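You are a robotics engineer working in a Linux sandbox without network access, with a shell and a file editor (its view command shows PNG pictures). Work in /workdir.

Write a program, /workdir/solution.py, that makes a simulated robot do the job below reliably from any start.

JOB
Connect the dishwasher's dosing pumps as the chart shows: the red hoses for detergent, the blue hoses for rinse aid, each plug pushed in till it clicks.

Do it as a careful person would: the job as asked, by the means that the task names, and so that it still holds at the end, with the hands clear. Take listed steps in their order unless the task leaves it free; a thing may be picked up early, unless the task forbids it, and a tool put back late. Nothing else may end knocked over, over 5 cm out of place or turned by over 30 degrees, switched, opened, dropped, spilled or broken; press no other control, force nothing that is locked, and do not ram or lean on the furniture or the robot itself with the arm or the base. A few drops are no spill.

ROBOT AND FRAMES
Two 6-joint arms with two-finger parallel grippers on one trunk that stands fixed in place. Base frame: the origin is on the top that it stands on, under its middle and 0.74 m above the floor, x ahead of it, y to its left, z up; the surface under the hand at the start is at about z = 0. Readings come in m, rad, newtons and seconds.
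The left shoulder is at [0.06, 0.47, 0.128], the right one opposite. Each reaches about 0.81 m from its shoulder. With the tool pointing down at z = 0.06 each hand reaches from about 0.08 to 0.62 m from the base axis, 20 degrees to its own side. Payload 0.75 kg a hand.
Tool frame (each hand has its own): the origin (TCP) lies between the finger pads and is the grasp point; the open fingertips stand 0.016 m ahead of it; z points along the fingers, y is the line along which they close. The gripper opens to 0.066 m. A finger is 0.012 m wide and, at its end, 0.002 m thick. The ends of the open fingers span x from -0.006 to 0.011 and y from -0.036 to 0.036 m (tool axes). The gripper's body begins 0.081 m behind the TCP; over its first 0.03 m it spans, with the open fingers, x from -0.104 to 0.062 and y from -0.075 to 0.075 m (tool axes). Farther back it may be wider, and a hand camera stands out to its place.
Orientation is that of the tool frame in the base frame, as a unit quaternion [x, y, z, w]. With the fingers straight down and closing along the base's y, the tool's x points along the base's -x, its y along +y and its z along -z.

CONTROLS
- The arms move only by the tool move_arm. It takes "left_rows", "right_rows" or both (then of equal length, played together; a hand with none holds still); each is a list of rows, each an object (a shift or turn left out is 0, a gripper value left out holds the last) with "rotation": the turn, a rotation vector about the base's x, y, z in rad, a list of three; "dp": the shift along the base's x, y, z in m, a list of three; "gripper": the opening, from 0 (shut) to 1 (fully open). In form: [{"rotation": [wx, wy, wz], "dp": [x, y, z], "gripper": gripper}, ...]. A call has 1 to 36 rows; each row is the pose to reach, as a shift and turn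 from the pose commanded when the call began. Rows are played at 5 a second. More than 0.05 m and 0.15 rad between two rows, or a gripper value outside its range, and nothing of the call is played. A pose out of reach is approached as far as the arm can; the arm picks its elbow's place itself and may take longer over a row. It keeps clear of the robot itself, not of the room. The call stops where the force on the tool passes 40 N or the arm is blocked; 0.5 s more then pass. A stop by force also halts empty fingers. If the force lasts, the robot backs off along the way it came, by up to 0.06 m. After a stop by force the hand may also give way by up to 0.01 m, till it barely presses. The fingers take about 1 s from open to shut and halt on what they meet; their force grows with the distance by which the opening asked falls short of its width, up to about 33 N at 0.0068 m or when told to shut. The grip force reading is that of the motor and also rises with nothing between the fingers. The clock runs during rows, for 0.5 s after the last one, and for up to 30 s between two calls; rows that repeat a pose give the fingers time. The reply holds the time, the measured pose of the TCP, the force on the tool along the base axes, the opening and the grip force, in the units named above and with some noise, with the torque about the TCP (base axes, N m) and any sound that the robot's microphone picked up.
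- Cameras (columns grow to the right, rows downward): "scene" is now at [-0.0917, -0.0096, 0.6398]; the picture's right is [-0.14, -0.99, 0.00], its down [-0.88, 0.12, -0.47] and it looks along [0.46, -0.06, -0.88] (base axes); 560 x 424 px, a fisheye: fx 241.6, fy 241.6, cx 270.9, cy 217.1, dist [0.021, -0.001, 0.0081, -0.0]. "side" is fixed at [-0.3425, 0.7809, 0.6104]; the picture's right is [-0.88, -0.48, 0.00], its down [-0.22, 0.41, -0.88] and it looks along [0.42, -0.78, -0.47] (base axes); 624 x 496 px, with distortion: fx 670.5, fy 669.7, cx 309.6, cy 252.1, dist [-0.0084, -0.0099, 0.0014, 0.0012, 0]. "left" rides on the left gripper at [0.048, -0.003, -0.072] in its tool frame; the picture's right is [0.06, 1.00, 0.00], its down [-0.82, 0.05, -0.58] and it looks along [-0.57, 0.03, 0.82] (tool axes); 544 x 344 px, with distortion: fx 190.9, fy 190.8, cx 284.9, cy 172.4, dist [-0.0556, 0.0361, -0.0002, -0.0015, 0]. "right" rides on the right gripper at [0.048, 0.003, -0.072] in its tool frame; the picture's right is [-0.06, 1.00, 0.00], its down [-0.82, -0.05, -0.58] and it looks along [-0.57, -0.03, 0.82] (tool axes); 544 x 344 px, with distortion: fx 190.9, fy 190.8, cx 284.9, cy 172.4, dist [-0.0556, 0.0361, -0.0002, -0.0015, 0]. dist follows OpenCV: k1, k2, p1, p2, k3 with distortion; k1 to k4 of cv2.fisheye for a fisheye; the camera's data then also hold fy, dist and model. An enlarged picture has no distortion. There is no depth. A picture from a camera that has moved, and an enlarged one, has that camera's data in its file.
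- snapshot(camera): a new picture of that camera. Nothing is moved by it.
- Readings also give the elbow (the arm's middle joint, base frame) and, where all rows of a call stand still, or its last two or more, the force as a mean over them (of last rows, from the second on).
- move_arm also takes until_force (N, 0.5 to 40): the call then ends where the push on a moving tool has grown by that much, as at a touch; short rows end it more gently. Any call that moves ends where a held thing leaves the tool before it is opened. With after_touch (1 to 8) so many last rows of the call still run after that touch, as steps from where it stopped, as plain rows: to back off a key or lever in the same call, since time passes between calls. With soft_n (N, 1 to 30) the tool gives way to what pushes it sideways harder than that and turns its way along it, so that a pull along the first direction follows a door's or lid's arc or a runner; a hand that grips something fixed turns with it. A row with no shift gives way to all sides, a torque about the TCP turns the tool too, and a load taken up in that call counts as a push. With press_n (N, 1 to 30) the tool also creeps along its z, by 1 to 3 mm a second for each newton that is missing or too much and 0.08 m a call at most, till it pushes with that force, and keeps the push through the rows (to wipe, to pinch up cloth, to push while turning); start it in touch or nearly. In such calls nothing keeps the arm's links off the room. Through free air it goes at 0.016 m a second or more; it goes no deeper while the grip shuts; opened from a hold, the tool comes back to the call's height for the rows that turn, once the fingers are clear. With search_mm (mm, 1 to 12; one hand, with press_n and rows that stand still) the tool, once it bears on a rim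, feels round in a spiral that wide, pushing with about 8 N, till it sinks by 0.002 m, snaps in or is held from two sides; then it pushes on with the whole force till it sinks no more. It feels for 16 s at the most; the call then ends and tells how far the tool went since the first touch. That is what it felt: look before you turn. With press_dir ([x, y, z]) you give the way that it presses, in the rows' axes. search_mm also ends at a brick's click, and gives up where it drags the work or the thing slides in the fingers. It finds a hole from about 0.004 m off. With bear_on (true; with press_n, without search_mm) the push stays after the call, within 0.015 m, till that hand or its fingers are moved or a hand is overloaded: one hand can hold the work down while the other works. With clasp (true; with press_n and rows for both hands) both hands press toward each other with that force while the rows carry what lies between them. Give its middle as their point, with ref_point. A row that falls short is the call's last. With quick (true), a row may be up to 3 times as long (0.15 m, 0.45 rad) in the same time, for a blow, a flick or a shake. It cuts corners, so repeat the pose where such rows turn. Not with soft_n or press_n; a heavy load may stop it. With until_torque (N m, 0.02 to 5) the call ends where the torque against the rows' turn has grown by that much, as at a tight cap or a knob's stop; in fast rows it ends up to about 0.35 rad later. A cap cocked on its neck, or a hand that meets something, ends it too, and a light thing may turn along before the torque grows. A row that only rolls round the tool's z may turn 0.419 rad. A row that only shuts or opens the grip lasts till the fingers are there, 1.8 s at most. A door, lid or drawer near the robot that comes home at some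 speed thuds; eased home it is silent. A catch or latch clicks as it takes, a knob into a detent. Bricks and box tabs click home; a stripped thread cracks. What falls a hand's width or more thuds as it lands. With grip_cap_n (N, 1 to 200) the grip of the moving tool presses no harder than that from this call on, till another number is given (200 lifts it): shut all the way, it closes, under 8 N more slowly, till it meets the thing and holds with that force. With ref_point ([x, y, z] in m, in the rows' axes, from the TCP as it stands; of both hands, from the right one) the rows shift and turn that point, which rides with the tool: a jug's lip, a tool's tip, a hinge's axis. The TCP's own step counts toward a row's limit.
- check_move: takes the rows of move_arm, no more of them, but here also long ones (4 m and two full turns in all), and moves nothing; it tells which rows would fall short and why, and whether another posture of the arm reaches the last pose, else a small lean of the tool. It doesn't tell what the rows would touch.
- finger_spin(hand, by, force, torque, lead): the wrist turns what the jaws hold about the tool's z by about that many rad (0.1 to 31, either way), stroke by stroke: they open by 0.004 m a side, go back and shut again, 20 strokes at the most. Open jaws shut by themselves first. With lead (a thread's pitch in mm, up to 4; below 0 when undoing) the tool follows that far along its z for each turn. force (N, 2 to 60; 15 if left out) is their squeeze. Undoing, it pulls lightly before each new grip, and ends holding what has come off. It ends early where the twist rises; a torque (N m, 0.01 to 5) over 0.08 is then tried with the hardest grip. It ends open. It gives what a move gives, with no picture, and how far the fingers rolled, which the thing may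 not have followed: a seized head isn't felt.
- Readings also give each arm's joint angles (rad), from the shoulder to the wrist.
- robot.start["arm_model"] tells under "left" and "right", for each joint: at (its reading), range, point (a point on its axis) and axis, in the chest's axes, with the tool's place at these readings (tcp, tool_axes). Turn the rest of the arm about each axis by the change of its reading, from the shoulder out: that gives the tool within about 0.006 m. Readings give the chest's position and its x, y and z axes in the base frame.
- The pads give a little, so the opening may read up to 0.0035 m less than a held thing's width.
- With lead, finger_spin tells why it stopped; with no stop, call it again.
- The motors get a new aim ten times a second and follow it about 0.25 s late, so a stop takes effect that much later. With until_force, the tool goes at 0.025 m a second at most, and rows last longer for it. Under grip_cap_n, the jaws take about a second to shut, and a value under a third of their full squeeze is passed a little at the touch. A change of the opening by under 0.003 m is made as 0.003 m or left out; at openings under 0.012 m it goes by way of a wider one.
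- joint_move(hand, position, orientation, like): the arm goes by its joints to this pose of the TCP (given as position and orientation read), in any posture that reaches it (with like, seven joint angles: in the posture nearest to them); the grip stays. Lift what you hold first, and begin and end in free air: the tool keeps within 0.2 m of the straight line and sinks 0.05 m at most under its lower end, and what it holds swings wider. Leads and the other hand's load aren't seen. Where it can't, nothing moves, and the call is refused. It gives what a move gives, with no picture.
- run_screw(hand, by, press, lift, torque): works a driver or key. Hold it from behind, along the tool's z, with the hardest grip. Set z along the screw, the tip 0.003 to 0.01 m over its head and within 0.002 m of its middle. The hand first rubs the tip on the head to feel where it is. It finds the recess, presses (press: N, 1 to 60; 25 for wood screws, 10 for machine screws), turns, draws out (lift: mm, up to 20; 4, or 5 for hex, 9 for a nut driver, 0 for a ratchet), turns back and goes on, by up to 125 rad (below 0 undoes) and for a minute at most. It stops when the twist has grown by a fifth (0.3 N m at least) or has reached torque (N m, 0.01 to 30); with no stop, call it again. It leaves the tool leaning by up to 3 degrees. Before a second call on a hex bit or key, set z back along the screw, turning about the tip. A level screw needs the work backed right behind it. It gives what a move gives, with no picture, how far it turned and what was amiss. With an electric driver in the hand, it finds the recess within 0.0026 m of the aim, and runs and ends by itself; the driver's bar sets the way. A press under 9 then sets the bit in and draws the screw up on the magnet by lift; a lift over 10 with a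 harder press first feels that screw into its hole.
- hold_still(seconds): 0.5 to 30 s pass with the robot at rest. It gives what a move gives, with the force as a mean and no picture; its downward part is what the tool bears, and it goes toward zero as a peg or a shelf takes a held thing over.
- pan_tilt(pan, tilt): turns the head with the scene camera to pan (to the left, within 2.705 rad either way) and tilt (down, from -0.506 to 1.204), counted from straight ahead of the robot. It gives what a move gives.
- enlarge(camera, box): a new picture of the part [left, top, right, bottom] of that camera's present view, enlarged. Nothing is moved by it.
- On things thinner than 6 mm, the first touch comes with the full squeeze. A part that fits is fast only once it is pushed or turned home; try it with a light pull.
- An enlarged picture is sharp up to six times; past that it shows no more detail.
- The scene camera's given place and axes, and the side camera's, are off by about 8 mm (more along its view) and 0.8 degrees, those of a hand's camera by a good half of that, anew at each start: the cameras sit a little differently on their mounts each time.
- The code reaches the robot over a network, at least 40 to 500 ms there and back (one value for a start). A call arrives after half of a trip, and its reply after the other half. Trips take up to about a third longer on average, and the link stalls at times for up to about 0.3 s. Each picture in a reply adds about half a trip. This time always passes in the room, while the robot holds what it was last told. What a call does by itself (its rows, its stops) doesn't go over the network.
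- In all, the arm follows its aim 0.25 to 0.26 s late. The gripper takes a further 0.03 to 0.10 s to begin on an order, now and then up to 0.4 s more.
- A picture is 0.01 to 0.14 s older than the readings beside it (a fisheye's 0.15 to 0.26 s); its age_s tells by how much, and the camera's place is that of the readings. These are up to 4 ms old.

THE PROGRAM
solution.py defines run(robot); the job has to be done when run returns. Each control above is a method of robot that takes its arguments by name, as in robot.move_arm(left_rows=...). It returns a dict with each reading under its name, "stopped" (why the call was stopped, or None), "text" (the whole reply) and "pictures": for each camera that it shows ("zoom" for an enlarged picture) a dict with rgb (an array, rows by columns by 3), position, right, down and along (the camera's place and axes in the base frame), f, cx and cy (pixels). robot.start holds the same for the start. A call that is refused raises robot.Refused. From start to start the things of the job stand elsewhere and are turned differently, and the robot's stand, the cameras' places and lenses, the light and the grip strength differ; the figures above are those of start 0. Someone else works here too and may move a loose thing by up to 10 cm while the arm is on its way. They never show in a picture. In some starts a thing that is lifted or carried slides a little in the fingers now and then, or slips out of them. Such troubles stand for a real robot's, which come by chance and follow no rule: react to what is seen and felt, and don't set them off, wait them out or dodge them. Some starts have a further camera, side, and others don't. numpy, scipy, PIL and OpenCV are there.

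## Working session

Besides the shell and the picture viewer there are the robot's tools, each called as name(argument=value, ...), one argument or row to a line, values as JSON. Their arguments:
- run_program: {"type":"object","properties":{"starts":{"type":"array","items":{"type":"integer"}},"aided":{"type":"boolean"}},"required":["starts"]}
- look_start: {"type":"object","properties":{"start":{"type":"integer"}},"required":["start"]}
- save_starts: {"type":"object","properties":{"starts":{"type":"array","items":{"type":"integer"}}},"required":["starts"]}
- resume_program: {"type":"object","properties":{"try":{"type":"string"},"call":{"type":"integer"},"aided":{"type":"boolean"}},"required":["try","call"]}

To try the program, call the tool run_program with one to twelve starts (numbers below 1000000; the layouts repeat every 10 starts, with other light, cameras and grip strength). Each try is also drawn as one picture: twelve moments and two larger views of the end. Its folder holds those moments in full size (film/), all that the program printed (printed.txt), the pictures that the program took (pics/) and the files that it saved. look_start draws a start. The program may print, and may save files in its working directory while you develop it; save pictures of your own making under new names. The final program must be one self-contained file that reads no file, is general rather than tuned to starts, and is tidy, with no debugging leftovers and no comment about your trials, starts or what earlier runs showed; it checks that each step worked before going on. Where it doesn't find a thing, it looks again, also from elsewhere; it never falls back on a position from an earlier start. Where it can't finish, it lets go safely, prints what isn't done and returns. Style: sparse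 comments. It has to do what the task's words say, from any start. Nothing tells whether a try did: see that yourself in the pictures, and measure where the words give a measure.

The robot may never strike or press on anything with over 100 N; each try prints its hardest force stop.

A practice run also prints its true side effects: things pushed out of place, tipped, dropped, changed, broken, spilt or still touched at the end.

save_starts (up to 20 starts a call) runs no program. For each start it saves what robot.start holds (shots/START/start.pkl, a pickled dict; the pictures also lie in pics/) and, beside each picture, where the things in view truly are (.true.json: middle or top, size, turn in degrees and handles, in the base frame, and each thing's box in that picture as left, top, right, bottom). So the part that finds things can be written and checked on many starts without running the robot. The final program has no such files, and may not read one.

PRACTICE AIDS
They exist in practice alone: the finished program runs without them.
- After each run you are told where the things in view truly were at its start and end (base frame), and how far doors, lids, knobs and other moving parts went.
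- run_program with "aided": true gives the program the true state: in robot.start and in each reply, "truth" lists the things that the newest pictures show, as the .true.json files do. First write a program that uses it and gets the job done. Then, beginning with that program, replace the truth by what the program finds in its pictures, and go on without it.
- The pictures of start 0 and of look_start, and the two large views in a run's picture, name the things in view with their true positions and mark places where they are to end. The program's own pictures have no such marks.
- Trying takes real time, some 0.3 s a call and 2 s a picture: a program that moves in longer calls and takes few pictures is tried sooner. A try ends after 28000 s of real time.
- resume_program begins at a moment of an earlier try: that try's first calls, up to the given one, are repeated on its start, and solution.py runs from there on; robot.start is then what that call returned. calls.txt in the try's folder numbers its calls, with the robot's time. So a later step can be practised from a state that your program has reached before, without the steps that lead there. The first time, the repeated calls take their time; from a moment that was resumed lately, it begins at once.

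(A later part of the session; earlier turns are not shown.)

```bash
cd /workdir && ls && wc -l src/*.py dev/*.py && cat build.py && cat src/a_vis.py src/b_models.py
```

```text
build.py
dev
pics
runs
shots
solution.py
src
start0
   199 src/a_vis.py
    90 src/b_models.py
   110 src/c_arm.py
   138 src/d_hand.py
   108 src/e_scene.py
   384 src/f_job.py
    29 dev/b1.py
    42 dev/base.py
    27 dev/bundle.py
    71 dev/dbg.py
    16 dev/ds.py
    18 dev/e1.py
    13 dev/e2.py
    55 dev/e3.py
     6 dev/e4.py
   285 dev/f_job_old.py
    18 dev/k1.py
    25 dev/k2.py
    22 dev/k3.py
    17 dev/l1.py
    10 dev/l2.py
    16 dev/m.py
    13 dev/p1.py
    15 dev/p2.py
    16 dev/p3.py
     7 dev/p4.py
    13 dev/plot1.py
     9 dev/q1.py
    50 dev/q10.py
    34 dev/q11.py
    42 dev/q2.py
    23 dev/q3.py
    32 dev/q4.py
    30 dev/q5.py
    24 dev/q6.py
     9 dev/q7.py
    25 dev/q8.py
    14 dev/q9.py
    23 dev/rect.py
    17 dev/replay.py
    19 dev/rigm.py
    15 dev/s1.py
    24 dev/s2.py
  1029 dev/sol.py
   892 dev/sol020.py
  1029 dev/sol023.py
    12 dev/st.py
    19 dev/t1.py
    14 dev/t2.py
    27 dev/t3.py
    24 dev/t4.py
    56 dev/t5.py
    45 dev/t6.py
    58 dev/t7.py
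    27 dev/tap.py
    21 dev/util.py
     9 dev/v1.py
     5 dev/v2.py
   211 dev/vis.py
    17 dev/x1.py
  5648 total
import sys,glob
parts=sorted(glob.glob('/workdir/src/*.py'))
if len(sys.argv)>1: parts+=['/workdir/dev/tap.py']+[f'/workdir/dev/{a}.py' for a in sys.argv[1:]]
text=''.join(open(p).read() for p in parts)
compile(text,'solution','exec'); open('/workdir/solution.py','w').write(text)
open('/workdir/dev/sol.py','w').write(''.join(open(p).read() for p in sorted(glob.glob('/workdir/src/*.py'))))
from collections import namedtuple
from itertools import combinations

import cv2
import numpy as np
from scipy.spatial.transform import Rotation

X, Y, Z = np.eye(3)
Fit = namedtuple("Fit", "view share count doubt")


def turn(vector):
    return cv2.Rodrigues(np.asarray(vector, float))[0]


def turn_vector(matrix):
    return Rotation.from_matrix(matrix).as_rotvec()


def pose(place=(0, 0, 0), axes=np.eye(3)):
    out = np.eye(4)
    out[:3, :3], out[:3, 3] = axes, place
    return out


def inverse(frame):
    return pose(-frame[:3, :3].T @ frame[:3, 3], frame[:3, :3].T)


def apply(frame, points):
    return np.asarray(points, float) @ frame[:3, :3].T + frame[:3, 3]


def nudge(step, pivot):
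    """The motion that turns by step[3:] about pivot and shifts by step[:3]."""
    axes = turn(step[3:])
    return pose(pivot - axes @ pivot + step[:3], axes)


def unit(vectors):
    vectors = np.asarray(vectors, float)
    return vectors / (np.linalg.norm(vectors, axis=-1, keepdims=True) + 1e-12)


class Picture:
    def __init__(self, data):
        self.rgb = np.asarray(data["rgb"], np.float32)
        axes = np.column_stack([data["right"], data["down"], data["along"]])
        self.camera = pose(data["position"], Rotation.from_matrix(axes).as_matrix())
        self.focal = np.array([data["f"], data.get("fy", data["f"])], float)
        self.centre = np.array([data["cx"], data["cy"]], float)
        self.dist = np.append(data.get("dist", []), np.zeros(5))
        self.fisheye = data.get("model") == "fisheye"
        self.size = np.array(self.rgb.shape[1::-1])
        self.smooth = cv2.GaussianBlur(self.rgb, (0, 0), 0.8)

    def pixels(self, points):
        """Pixels of points that are given in the camera's frame."""
        xy = points[..., :2] / np.maximum(points[..., 2:], 1e-3)
        r2 = (xy**2).sum(-1, keepdims=True)
        k = self.dist
        if self.fisheye:
            r = np.sqrt(r2) + 1e-9
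            a = np.arctan(r)
            xy = xy * a * (1 + k[0] * a**2 + k[1] * a**4 + k[2] * a**6 + k[3] * a**8) / r
        elif k.any():
            r2 = np.minimum(r2, 5.0)
            skew = k[[3, 2]]
            xy = xy * (1 + k[0] * r2 + k[1] * r2**2 + k[4] * r2**3 + 2 * (xy @ skew)[..., None]) + r2 * skew
        return xy * self.focal + self.centre

    def inside(self, pixels, margin=0):
        return ((pixels >= margin) & (pixels <= self.size - 1 - margin)).all(-1)


def sample(image, pixels):
    grid = np.asarray(pixels, np.float32)
    flat = grid.reshape(-1, 2)
    side = int(np.sqrt(len(flat))) + 1
    square = np.resize(flat, (side, side, 2))
    out = cv2.remap(image, square, None, cv2.INTER_LINEAR, borderMode=cv2.BORDER_REPLICATE)
    return out.reshape(side * side, -1)[:len(flat)].reshape(grid.shape[:-1] + image.shape[2:])


def line_edges(a, b, outward, step, spacing=0.003):
    """Edge points from a to b: place, direction, the way across, and the change of colour that way."""
    a, b = np.asarray(a, float), np.asarray(b, float)
    count = max(2, int(np.linalg.norm(b - a) / spacing))
    places = a + np.outer((np.arange(count) + 1) / (count + 1), b - a)
    return np.stack(np.broadcast_arrays(places, unit(b - a), outward, unit(step)), axis=1)


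def rect_edges(centre, u, v, step):
    centre = np.asarray(centre, float)
    return np.concatenate([line_edges(centre + a - b, centre + a + b, unit(a), step)
                           for a, b in ((u, v), (-u, v), (v, u), (-v, u))])


def ring_edges(centre, radius, step, count):
    angles = np.linspace(0, 2 * np.pi, count, endpoint=False)
    out = np.outer(np.cos(angles), Y) + np.outer(np.sin(angles), Z)
    return np.stack(np.broadcast_arrays(centre + radius * out, np.cross(X, out), out, unit(step)), axis=1)


def behind(outlines, margin=0.006):
    """A test for the pixels that these outlines, in the camera's frame, cover."""
    def hidden(picture, pixels):
        mask = np.zeros(picture.size[::-1], np.uint8)
        for outline in outlines:
            outline = np.round(picture.pixels(outline)).astype(np.int32)
            cv2.fillPoly(mask, [outline], 1)
            cv2.polylines(mask, [outline], True, 1, max(1, int(2 * margin * picture.focal[0])))
        return sample(mask, pixels) > 0
    return hidden


def change_along(change, step):
    """How much of a change of colour goes the way of a step; a step of nothing stands for any way."""
    return np.where(step.any(-1), (change * step).sum(-1), np.linalg.norm(change, axis=-1))


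def find_edges(picture, view, edges, reach, hidden=None):
    """Seeks each edge across itself; gives the pixels found, the normals and how clear each find is."""
    at = picture.pixels(apply(view, edges[:, 0]))
    along, out = (picture.pixels(apply(view, edges[:, 0] + 1e-4 * edges[:, i])) - at for i in (1, 2))
    along = unit(along)
    normal = along[:, ::-1] * [1, -1]
    normal *= np.sign((normal * out).sum(1))[:, None]
    offsets = np.arange(-reach - 2, reach + 3)
    track = at[:, None] + offsets[:, None] * normal[:, None]
    profile = sum(sample(picture.smooth, track + s * along[:, None]) for s in (-1.5, 0, 1.5)) / 3
    slope = change_along(profile[:, 2:] - profile[:, :-2], edges[:, None, 3])
    contrast = change_along(np.log((profile[:, 2:] + 20) / (profile[:, :-2] + 20)), edges[:, None, 3])
    peak = (slope[:, 1:-1] >= slope[:, :-2]) & (slope[:, 1:-1] > slope[:, 2:])
    merit = peak * np.clip(contrast[:, 1:-1], 0, 0.6) * np.exp(-0.5 * (offsets[2:-2] / (reach + 0.5))**2)
    if hidden is not None:
        merit *= ~hidden(picture, track[:, 2:-2])
    rows, best = np.arange(len(at)), merit.argmax(1)
    left, top, right = (slope[rows, best + i] for i in range(3))
    shift = offsets[best + 2] + np.clip(0.5 * (left - right) / np.minimum(left - 2 * top + right, -1e-6), -1, 1)
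    seen = picture.inside(at, 3) & (apply(view, edges[:, 0])[:, 2] > 0.02)
    if hidden is not None:
        seen &= ~hidden(picture, at)
    return at + shift[:, None] * normal, normal, seen * np.clip(merit[rows, best] / 0.1 - 0.3, 0, 1), seen


def fit_view(pictures, edges_of, view, pivot, spread, reaches, hidden=None, start=None):
    """Fits a thing's pose in the camera's frame to its edges. Reaches are angles; spread is the prior's."""
    step = np.zeros(6) if start is None else np.array(start, float)
    prior = np.diag(1 / np.square(spread))
    for reach in reaches:
        finds = []
        for picture in pictures:
            now = view @ nudge(step, pivot)
            edges, span = edges_of(now), max(2, int(reach * picture.focal[0]))
            found, normal, clear, seen = find_edges(picture, now, edges, span, hidden)
            finds.append((picture, edges[seen, 0], found[seen], normal[seen], clear[seen], max(0.6, span / 4)))

        def misses(step):
            now = view @ nudge(step, pivot)
            return np.concatenate([((p.pixels(apply(now, places)) - found) * normal).sum(1) / scale
                                   for p, places, found, normal, _, scale in finds])

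        clear = np.concatenate([f[4] for f in finds])
        for _ in range(4):
            miss = misses(step)
            slope = np.column_stack([(misses(step + d) - miss) / 1e-5 for d in 1e-5 * np.eye(6)])
            weight = clear / (1 + miss**2 / 2)**2
            information = 0.3 * slope.T * weight @ slope + prior
            step = step - np.linalg.solve(information, 0.3 * slope.T * weight @ miss + prior @ step)
    return Fit(view @ nudge(step, pivot), weight.sum() / max(len(weight), 1), weight.sum(),
               np.sqrt(np.diag(np.linalg.inv(information))))


def search_view(picture, edges, view, pivot, steps, blur, hidden=None, most=0.4):
    """Of many steps away from view, the one that lays the edges best on the picture's."""
    logs = np.log(cv2.GaussianBlur(picture.rgb, (0, 0), blur) + 20)
    at = picture.pixels(apply(view, edges[:, 0]))
    keep = picture.inside(at, -40) & (apply(view, edges[:, 0])[:, 2] > 0.02)
    edges, at = edges[keep], at[keep]
    along, out = (picture.pixels(apply(view, edges[:, 0] + 1e-4 * edges[:, i])) - at for i in (1, 2))
    normal = unit(along)[:, ::-1] * [1, -1]
    normal *= blur * np.sign((normal * out).sum(1))[:, None]
    grid = np.dstack(np.meshgrid(*map(np.arange, picture.size)))
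    free = np.float32(picture.inside(grid, 2) & (True if hidden is None else ~hidden(picture, grid)))
    scores = []
    for some in np.array_split(steps, len(steps) // 500 + 1):
        turned = Rotation.from_rotvec(some[:, 3:]).as_matrix()
        places = (edges[:, 0] - pivot) @ turned.transpose(0, 2, 1) + pivot + some[:, None, :3]
        at = picture.pixels(apply(view, places))
        contrast = change_along(sample(logs, at + normal) - sample(logs, at - normal), edges[:, 3])
        scores.append((np.clip(contrast, -most, most) * sample(free, at)).sum(1))
    return steps[np.concatenate(scores).argmax()]


def step_grid(*ranges):
    """All steps that lie within (limit, spacing) on each of the six axes."""
    axes = [np.arange(-round(r[0] / r[1]), round(r[0] / r[1]) + 1) * r[1] if r else [0.0] for r in ranges]
    return np.stack(np.meshgrid(*axes), -1).reshape(-1, 6)


RED, BLUE, WHITE, DARK, GREY, TABLE = (np.log(np.array(c) + 20.0) for c in (
    (170, 25, 22), (25, 60, 150), (200, 195, 185), (22, 22, 22), (105, 105, 105), (140, 118, 85)))


def finger_corners(width, side):
    """A finger's outline as its camera sees it: inner edge, the tip's two corners, outer edge."""
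    corners = np.array([[-19.5, 4.8, -35], [-1.3, -0.5, 14.3], [8.7, -0.2, 15.4], [17.4, 21, -30]]) / 1000
    return (corners + width / 2 * Y) * [1, side, 1]


def finger_edges(width):
    edges = []
    for side in (1, -1):
        a, b, c, d = finger_corners(width, side)
        edges += [line_edges(p, q, out, GREY - DARK, 0.0015)
                  for p, q, out in ((a, b, -side * Y), (b, c, -side * Y), (c, d, X + Z))]
    return np.concatenate(edges)


def finger_outlines(width):
    outlines = []
    for side in (1, -1):
        a, b, c, d = finger_corners(width, side)
        root, wide = a + 0.6 * (a - b), 0.1 * side * Y
        corners = np.array([root, b, c, d, d + wide + 0.001 * X, root + wide])
        outlines.append(np.concatenate([np.linspace(p, q, 8) for p, q in zip(corners, np.roll(corners, -1, 0))]))
    return outlines


# The rig's frame: origin under the middle of the block's face, x into the faces, y to the left.
PORT_Z = 0.04
COLOURS = {"red": RED, "blue": BLUE}
CHART = {"red": (("OUTLET", 0.33), ("IN", 0.199), ("OUT", 0.145), ("WASH", 0.03)),
         "blue": (("OUTLET", -0.33), ("IN", -0.145), ("OUT", -0.199), ("RINSE", -0.03))}


def rig_edges(from_above):
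    edges = []
    for colour, side in ((RED, 1), (BLUE, -1)):
        can, pump, block = side * np.array([0.33, 0.172, 0.03])
        for y, face, hole, rim in ((can, colour, 0.0034, 0.0051), (pump + 0.027, WHITE, 0.004, 0),
                                   (pump - 0.027, WHITE, 0.004, 0), (block, DARK, 0.0035, 0.005)):
            label = rect_edges([0, y, 0.062], 0.0219 * Y, 0.0064 * Z, (GREY if face is DARK else face) - DARK)
            edges += [label, ring_edges(np.array([0, y, PORT_Z]), hole, GREY - DARK, 20)]
            if rim:
                edges.append(ring_edges(np.array([0, y, PORT_Z]), rim, face - GREY, 20))
        for y, half, z, face in ((can, 0.045, 0.0017, colour), (pump, 0.05, 0.003, WHITE), (block, 0.027, 0.002, DARK)):
            edges.append(line_edges([0.001, y - half, z], [0.001, y + half, z], -Z, TABLE - face))
        for z, out in ((0.058, -Z), (0.0664, Z)):
            edges.append(line_edges([0, block - 0.018, z], [0, block + 0.018, z], out, DARK - WHITE, 0.002))
        edges += [line_edges([0.003, side * 0.062, 0.005], [0.003, side * 0.062, 0.065], side * Y, TABLE - DARK),
                  rect_edges([0, can, 0.1119], 0.044 * Y, 0.025 * Z, colour - WHITE),
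                  ring_edges(np.array([-0.0126, pump, 0.1009]), 0.0081, colour - GREY, 16),
                  ring_edges(np.array([-0.0076, pump, 0.1009]), 0.0259, WHITE - colour, 32)]
        if from_above:
            edges.append(rect_edges([0.0354, pump, 0.1321], 0.045 * Y, 0.015 * X, WHITE - colour))
            edges += [line_edges([0.002, can + s * 0.05, 0], [0.002, can + s * 0.05, 0.15], s * Y, TABLE - colour, 0.005)
                      for s in (1, -1)]
    return np.concatenate(edges)


RIG_EDGES, RIG_EDGES_FROM_ABOVE = rig_edges(False), rig_edges(True)

# A plug's frame: origin in its middle, x toward the pin. Its body is three eight-cornered rings.
PLUG_HALF, PLUG_Z, HOSE_LENGTH, HOSE_RADIUS = 0.024, 0.0074, 0.38, 0.0036
PLUG_RINGS = np.array([[[x, r * np.cos(a), r * np.sin(a)] for a in np.pi / 8 * np.arange(1, 16, 2)]
                       for x, r in ((-0.024, 0.0045), (-0.016, 0.008), (0.01, 0.008))])


def plug_outline(view):
    corners = apply(view, PLUG_RINGS.reshape(-1, 3))
    return corners[cv2.convexHull(np.float32(1000 * corners[:, :2] / corners[:, 2:]), returnPoints=False)[:, 0]]


def plug_edges(view, colour):
    """The edges of the facets in sight; across the outline the colour also grows paler."""
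    rings, beside, eye = PLUG_RINGS, np.roll(PLUG_RINGS, -1, 1), inverse(view)[:3, 3]
    normals = np.cross(beside[:-1] - rings[:-1], rings[1:] - rings[:-1])
    shown = np.vstack([[eye[0] < -PLUG_HALF] * 8, ((eye - rings[:-1]) * normals).sum(-1) > 0, [False] * 8])
    lines = [(rings[k, i], beside[k, i], shown[k, i], shown[k + 1, i]) for k, i in np.ndindex(3, 8)]
    lines += [(rings[k, i], rings[k + 1, i], shown[k + 1, i - 1], shown[k + 1, i]) for k, i in np.ndindex(2, 8)]
    edges = []
    for a, b, one, other in lines:
        under_hose = a[2] + b[2] < -0.005 and abs(a[1] + b[1]) < 0.009
        steps = [np.zeros(3)] + [COLOURS[colour].mean() - COLOURS[colour]] * int(one != other)
        if (one or other) and not under_hose:
            edges += [line_edges(a, b, unit(a + b + 0.012 * X), step, 0.001) for step in steps]
    return np.concatenate(edges)
```

```bash
cd /workdir && cat src/c_arm.py src/d_hand.py
```

```text
def difference(a, b):
    return np.append(a[:3, 3] - b[:3, 3], turn_vector(a[:3, :3] @ b[:3, :3].T))


def moved(frame, step):
    step = np.append(step, np.zeros(3))
    return pose(frame[:3, 3] + step[:3], turn(step[3:6]) @ frame[:3, :3])


def between(a, b, shift, angle):
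    """Even steps from a to b, none longer than shift and angle."""
    whole = difference(b, a)
    count = int(max(np.linalg.norm(whole[:3]) / shift, np.linalg.norm(whole[3:]) / angle)) + 1
    return [moved(a, whole * (i + 1) / count) for i in range(count)]


class Arm:
    """One arm. Its joints are soft and stick, so each aim leads its joint by the width of that play."""

    JOINTS = [0, 1, 3, 4, 5, 6]
    STIFFNESS = np.array([150, 300, 250, 80, 70, 10])
    MOST_SAG = np.array([0.012, 0.012, 0.015, 0.04, 0.04, 0.04])

    def __init__(self, robot, side):
        self.robot, self.side = robot, side
        model = robot.start["arm_model"][side]
        chest = np.array(robot.start["chest position"])
        self.rest = np.array(model["at"])[self.JOINTS]
        self.hinges = np.array(model["point"])[self.JOINTS] + chest
        self.axes = unit(np.array(model["axis"])[self.JOINTS])
        self.rest_tcp = np.array(model["tcp"]) + chest
        self.clicked = False
        self.read(robot.start)
        self.aim, self.sag = self.tool, np.zeros(6)

    def read(self, reply):
        self.tool = pose(reply[self.side + "_position"],
                         Rotation.from_quat(reply[self.side + "_orientation"]).as_matrix())
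        self.joints = np.array(reply[self.side + "_joint angles"])[self.JOINTS]
        self.width = reply[self.side + "_width"]
        self.force = np.array(reply[self.side + "_wrist_force"])
        self.stopped = reply.get("stopped")
        self.clicked |= "snap" in str(reply.get("heard", ""))

    def jacobian(self, joints):
        frame, axes, hinges = np.eye(4), [], []
        for axis, hinge, angle in zip(self.axes, self.hinges, joints - self.rest):
            axes.append(frame[:3, :3] @ axis)
            hinges.append(apply(frame, hinge))
            frame = frame @ nudge(np.append(np.zeros(3), axis * angle), hinge)
        return np.vstack([np.cross(axes, apply(frame, self.rest_tcp) - np.array(hinges)).T, np.transpose(axes)])

    def play(self, tool):
        reach = np.linalg.norm(tool[:2, 3] - self.hinges[0, :2])
        return np.array([0.0025, 0.003 + 0.028 * reach, 0.007, 0.002, 0.003, 0.001])

    def rows(self, aims):
        steps = [difference(aim, self.aim) for aim in aims]
        return [{"dp": step[:3].tolist(), "rotation": step[3:].tolist()} for step in steps]

    def send(self, aims, gripper=None):
        aims = [aim for a, b in zip([self.aim] + aims, aims) for aim in between(a, b, 0.048, 0.145)]
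        for first in range(0, len(aims), 36):
            rows = self.rows(aims[first:first + 36])
            if gripper is not None:
                rows[0]["gripper"] = gripper
            reply = self.robot.move_arm(**{self.side + "_rows": rows})
            self.read(reply)
            self.aim = moved(self.tool, self.sag) if "out of reach" in reply["text"] else aims[first:first + 36][-1]
            if self.stopped:
                self.aim, self.sag = self.tool, np.zeros(6)
                break

    def reaches(self, goals):
        return "short" not in self.robot.check_move(**{self.side + "_rows": self.rows(goals)})["text"]

    def go(self, goals, gripper=None, pace=0.03):
        place, joints, aims = self.tool, self.joints, []
        for goal in goals:
            for step in between(place, goal, pace, 0.1):
                change = np.linalg.lstsq(self.jacobian(joints), difference(step, place), rcond=0.005)[0]
                place, joints = step, joints + change
                way = np.sign(change) * (abs(change) > 0.0008)
                aims.append(moved(place, self.sag + self.jacobian(joints) @ (way * self.play(place))))
        before = self.joints
        self.send(aims + aims[-1:], gripper)
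        if not self.stopped:
            jacobian, play = self.jacobian(self.joints), self.play(self.tool)
            lead, sag = np.linalg.solve(jacobian, np.column_stack([difference(self.aim, self.tool), self.sag])).T
            went = (abs(self.joints - before) > 0.001) & (way != 0)
            sag = jacobian @ np.where(went, lead - way * play, np.clip(sag, lead - play, lead + play))
            self.sag = np.clip(sag, -self.MOST_SAG, self.MOST_SAG)

    def press(self, goal, force, point):
        """A short step, with the lead that each joint needs for a force at a point on top."""
        jacobian = self.jacobian(self.joints)
        change = np.linalg.lstsq(jacobian, difference(goal, self.tool), rcond=0.005)[0]
        wrench = np.append(force, np.cross(point - self.tool[:3, 3], force))
        lead = np.clip(change / 0.001, -1, 1) * self.play(goal) + jacobian.T @ wrench / self.STIFFNESS
        step = difference(moved(goal, self.sag + jacobian @ lead), self.aim)
        self.send([moved(self.aim, step * share) for share in (0.5, 1, 1)])

    def relax(self):
        step = difference(moved(self.tool, self.sag), self.aim)
        self.send([moved(self.aim, step * share) for share in (0.35, 0.7, 1)])

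    def grip(self, opening):
        self.send([self.aim] * 2, opening)


def facing(yaw, tilt):
    """The axes of a hand that points down, leant forward by tilt and turned by yaw."""
    return turn(yaw * Z) @ turn(-tilt * Y) @ np.diag([-1.0, 1, -1])


def heading(frame):
    return np.arctan2(frame[1, 0], frame[0, 0])


class Hand:
    """An arm with its camera. Poses are in the rig's frame, and sights of the rig correct the readings."""

    def __init__(self, robot, side):
        self.robot, self.side, self.arm = robot, side, Arm(robot, side)
        self.lens = Picture(robot.start["pictures"][side])
        self.mount = inverse(self.arm.tool) @ self.lens.camera
        self.tool_view = inverse(self.mount)
        self.rig, self.error = np.eye(4), np.zeros(6)
        self.held = None

    @property
    def pose(self):
        return moved(inverse(self.rig) @ self.arm.tool, self.error)

    @property
    def view(self):
        return self.tool_view @ inverse(self.pose)

    @property
    def plug(self):
        return self.pose @ self.held

    @property
    def depth(self):
        """How far the held plug's tip lies beyond the ports' faces."""
        return apply(self.plug, PLUG_HALF * X)[0]

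    def reading(self, goal):
        return self.rig @ moved(goal, -self.error)

    def reaches(self, *goals):
        """Whether the arm can pass through the goals, with some room to spare at the last."""
        goals = [self.reading(goal) for goal in goals]
        spare = 0.005 * unit((self.arm.hinges[0] - goals[-1][:3, 3]) * [1, 1, 0]) - 0.004 * Z
        return self.arm.reaches(goals + [moved(goals[-1], spare)])

    def go(self, *goals, gripper=None, within=np.inf, pace=0.03):
        """Passes through the goals, and tells whether it got to the last."""
        for _ in range(4):
            self.arm.go([self.reading(goal) for goal in goals], gripper, pace)
            goals, gripper = goals[-1:], None
            miss = np.linalg.norm(difference(goals[0], self.pose)[:3])
            if miss < within or self.arm.stopped:
                break
        return not self.arm.stopped and miss < within + 0.003

    def land(self, goal, within):
        """Comes down to a goal, or to just over the top if the fingers meet that first."""
        sag, idle = self.arm.sag, max(self.arm.force[2], 7)
        for _ in range(4):
            if not self.go(goal):
                return False
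            if self.arm.force[2] > idle + 5:
                self.arm.sag, goal = sag, moved(goal, (self.pose[2, 3] + 0.0008 - goal[2, 3]) * Z)
            elif np.linalg.norm(difference(goal, self.pose)[:3]) < within:
                break
        return np.linalg.norm(difference(goal, self.pose)[:3]) < within + 0.003

    def press(self, goal, force):
        self.arm.press(self.reading(goal), force * self.rig[:3, 0], apply(self.arm.tool @ self.held, 0.02 * X))

    def shoot(self, around=None, half=0.5):
        """A picture from the hand, whole or enlarged around a place."""
        if around is None:
            picture = Picture(self.robot.snapshot(camera=self.side)["pictures"][self.side])
        else:
            half = half * np.array([1, 0.63]) * self.lens.focal
            middle = np.clip(self.lens.pixels(apply(self.view, around)), half, self.lens.size - half)
            box = [int(v) for v in (*(middle - half), *(middle + half))]
            picture = Picture(self.robot.enlarge(camera=self.side, box=box)["pictures"]["zoom"])
        self.arm.tool = picture.camera @ inverse(self.mount)
        return picture

    def fingers(self):
        return [apply(self.tool_view, outline) for outline in finger_outlines(self.arm.width)]

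    def find_fingers(self):
        pictures = [self.shoot(), self.shoot(self.pose[:3, 3], 0.45)]
        edges, lens = finger_edges(self.arm.width), np.array([0.0476, self.mount[1, 3], -0.071])
        view = inverse(pose(lens, self.mount[:3, :3]))
        start = search_view(pictures[0], edges, view, lens, step_grid(*[(0.012, 0.002)] * 3, 0, 0, 0), 2)
        fit = fit_view(pictures, lambda _: edges, view, lens, [0.004] * 3 + [0.006] * 3, [0.03, 0.015, 0.006],
                       start=start)
        if fit.share > 0.7:
            self.tool_view = fit.view
        return fit.share > 0.7

    def find_rig(self, pictures, around, doubt):
        """Fits the rig near a point on it, and corrects the hand's pose by that."""
        view, tcp, outlines = self.view, self.pose[:3, 3], self.fingers()
        if self.held is not None:
            outlines.append(plug_outline(self.tool_view @ self.held))
        hidden, far = behind(outlines), 0.08 - tcp[0]
        edges = RIG_EDGES[abs(RIG_EDGES[:, 0, 1] - tcp[1]) < 1.3 * far]
        reaches, start = [0.015, 0.01, 0.007, 0.005, 0.003], None
        if doubt > 0.005:
            near = edges[abs(edges[:, 0, 1] - around[1]) < 0.06][::2]
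            shifts = step_grid((0.04, 0.01), (0.06, 0.003), (0.04, 0.003), 0, 0, 0)
            turns = step_grid((0.008, 0.004), (0.003, 0.003), (0.003, 0.003), (0.12, 0.02), (0.1, 0.05), (0.15, 0.03))
            for some, steps in ((near, shifts), (edges[::3], turns)):
                view = view @ nudge(search_view(pictures[0], some, view, around, steps, 2, hidden), around)
            reaches = [0.03, 0.03, 0.02, 0.02, 0.015] + reaches
        else:
            steps = step_grid((doubt / 2, doubt / 4), *[(2 * doubt, min(0.01 * far, doubt / 3))] * 2, 0, 0, 0)
            start = search_view(pictures[0], edges, view, tcp, steps, 1.3, hidden)
        fit = fit_view(pictures, lambda _: edges, view, tcp, [doubt] * 3 + [3 * doubt] * 3, reaches, hidden, start)
        found = fit.share > 0.4 and fit.count > 25
        if found:
            self.error = difference(inverse(fit.view) @ self.tool_view, inverse(self.rig) @ self.arm.tool)
        return found

    def find_plug(self, colour, guess, searches):
        """The pose of a plug near a guess, or None; the searches are tried in turn."""
        view, origin, fits = self.view @ guess, np.zeros(3), []
        picture = self.shoot(guess[:3, 3], 0.45 if self.held is None else 0.3)
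        hidden = behind(self.fingers(), 0) if self.held is None else None
        for search in searches:
            spread = np.maximum([limits[0] / 2 if limits else 0 for limits in search], [0.003] * 3 + [0.05] * 3)
            start = search_view(picture, plug_edges(view, colour)[::2], view, origin, step_grid(*search),
                                0.0045 * picture.focal[0], hidden, 0.1)
            fits.append(fit_view([picture], lambda v: plug_edges(v, colour), view, origin, spread,
                                 [0.025, 0.025, 0.015, 0.015, 0.01, 0.005, 0.005], hidden, start))
            if fits[-1].share > 0.7:
                break
        fit = max(fits, key=lambda fit: fit.count)
        return inverse(self.view) @ fit.view if fit.share > 0.5 and fit.count > 100 else None
```

```bash
cd /workdir && cat src/e_scene.py
```

```text
def find_rig_from_head(whole, closer):
    """The rig's pose in the head camera's frame."""
    view, origin = inverse(whole.camera) @ pose([0.28, 0, 0]), np.zeros(3)
    steps = step_grid((0.11, 0.005), (0.09, 0.005), 0, 0, 0, (0.15, 0.03))
    view = view @ nudge(search_view(whole, RIG_EDGES_FROM_ABOVE[::4], view, origin, steps, 1.5), origin)
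    return fit_view(closer, lambda _: RIG_EDGES_FROM_ABOVE, view, origin, [0.02] * 6,
                    [0.02, 0.02, 0.01, 0.01, 0.005, 0.005, 0.003])


def tint(rgb, colour):
    """How surely each pixel has the hoses' colour, from 0 to 1."""
    red, green, blue = np.moveaxis(np.log(rgb + 8), -1, 0)
    lead = red - np.maximum(green, blue) - 0.4 if colour == "red" else blue - red - 0.35
    return np.float32(np.clip(lead / 0.35, 0, 1))


class Plan:
    """The top in front of the rig as seen from above, a cell to each millimetre."""

    CORNER, SHAPE = np.array([-0.47, -0.5]), (500, 1000)

    def __init__(self, pictures, view):
        self.view = view
        cells = np.dstack([*np.indices(self.SHAPE), np.full(self.SHAPE, 1000 * PLUG_Z)])
        places = apply(view, cells / 1000 + [*self.CORNER, 0])
        self.rgb = np.zeros(self.SHAPE + (3,), np.float32)
        for picture in pictures:
            pixels = picture.pixels(places)
            self.rgb = np.where(picture.inside(pixels)[..., None], sample(picture.smooth, pixels), self.rgb)
        self.tints = {colour: tint(self.rgb, colour) for colour in COLOURS}

    def at(self, image, places):
        return sample(image, 1000 * (np.asarray(places)[..., :2] - self.CORNER)[..., ::-1])

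    def cover(self, frame, along, across):
        """The share that hoses cover of two strips beside a frame's x axis, given in millimetres."""
        across = np.arange(*across)
        places = np.stack(np.meshgrid(np.arange(*along), np.r_[-across, across], 0), -1) / 1000
        return self.at(sum(self.tints.values()), apply(frame, places)).mean()

    def crowding(self, frame):
        """How much lies where the fingers would come down."""
        return self.cover(frame, (-16, 6), (11, 18))

    def clearance(self, without):
        """Each cell's distance from the nearest hose, leaving out what lies along a course."""
        free = np.uint8(sum(self.tints.values()) < 0.5)
        cv2.polylines(free, [np.int32(1000 * (without - self.CORNER)[:, ::-1])], False, 1, 22)
        return cv2.distanceTransform(free, cv2.DIST_L2, 3) / 1000

    def flattened(self, place):
        """Where a raised point shows on the plan."""
        eye = inverse(self.view)[:3, 3]
        return eye + (place - eye) * (eye[2] - PLUG_Z) / (eye[2] - place[2])

    def plugs(self, colour, most):
        """Lying plugs as (likeness, pose), the likeliest first."""
        image = self.tints[colour] * (np.arange(self.SHAPE[0]) / 1000 + self.CORNER[0] < -0.002)[:, None]
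        across, along = np.meshgrid(np.arange(-36, 37), np.arange(-36, 37))
        yaws, scores = np.radians(np.arange(0, 360, 6)), []
        for yaw in yaws:
            x, y = along * np.cos(yaw) + across * np.sin(yaw), abs(across * np.cos(yaw) - along * np.sin(yaw))
            half = np.interp(x, [-34, -25, -24, -16], [2.5, 2.5, 4, 7])
            parts = ((0.45, (x > -22) & (x < 9) & (y < half) & (y > 3)), (0.2, (abs(x + 7) < 16) & (y <= 3)),
                     (0.35, (x > -34) & (x < -23) & (y < half)), (-0.35, (x > 13) & (x < 21) & (y < 7)),
                     (-0.5, (x > -30) & (x < 13) & (y > half + 2.5) & (y < half + 6)))
            scores.append(cv2.filter2D(image, -1, np.float32(sum(w * part / part.sum() for w, part in parts))))
        best, which, found = np.max(scores, 0), np.argmax(scores, 0), []
        while len(found) < most and best.max() > 0.6:
            cell = np.unravel_index(best.argmax(), best.shape)
            yaw = yaws[which[cell]]
            found.append((best[cell], pose([*(np.array(cell) / 1000 + self.CORNER), PLUG_Z], turn(yaw * Z))))
            ends = [np.round(cell + k * np.array([np.cos(yaw), np.sin(yaw)])).astype(int)[::-1] for k in (-22, 12)]
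            cv2.line(best, *map(tuple, ends), 0, 17)
        return found

    def trace(self, colour, plug, others):
        """For each other plug, the cost and the course of the best hose from this plug to it."""
        image = cv2.GaussianBlur(self.tints[colour], (0, 0), 1.5)
        rears = [self.flattened(apply(p, -PLUG_HALF * X))[:2] for p in [plug] + others]
        courses, yaws, costs = np.array([rears[:1]]), np.array([heading(plug) + np.pi]), np.zeros(1)
        bends, best = np.linspace(-0.4, 0.4, 9), [(np.inf, None)] * len(others)
        for length in np.arange(0.005, 1.15 * HOSE_LENGTH, 0.005):
            yaws = (yaws[:, None] + bends).ravel()
            heads = np.repeat(courses[:, -1], len(bends), 0) + 0.005 * np.column_stack([np.cos(yaws), np.sin(yaws)])
            costs = (costs[:, None] + 4 * bends**2).ravel() + np.clip(1 - self.at(image, heads) / 0.85, 0, 1)
            order = np.argsort(costs)
            cells = np.round(np.column_stack([heads / 0.002, yaws % (2 * np.pi) / 0.2])[order]) @ [1e6, 1e3, 1]
            keep = order[np.sort(np.unique(cells, return_index=True)[1])[:2500]]
            courses = np.concatenate([courses[keep // len(bends)], heads[keep, None]], 1)
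            yaws, costs = yaws[keep], costs[keep]
            for i, other in enumerate(others):
                total = (costs + ((courses[:, -1] - rears[i + 1])**2).sum(1) / 0.004**2
                         + 10 * (1 - np.cos(yaws - heading(other))) + ((length - HOSE_LENGTH) / 0.012)**2)
                if total.min() < best[i][0]:
                    best[i] = total.min(), courses[total.argmin()]
        return best

    def pairs(self, colour, plugs):
        """The plugs two by two as the hoses join them, each pair with its hose's cost and course."""
        links = {}
        for i in range(len(plugs) - 1):
            for j, link in enumerate(self.trace(colour, plugs[i], plugs[i + 1:]), i + 1):
                links[i, j] = link
        ways = [way for way in combinations(links, len(plugs) // 2) if len(set(sum(way, ()))) == 2 * len(way)]
        return {pair: links[pair] for pair in min(ways, key=lambda way: sum(min(links[p][0], 60) for p in way))}
```

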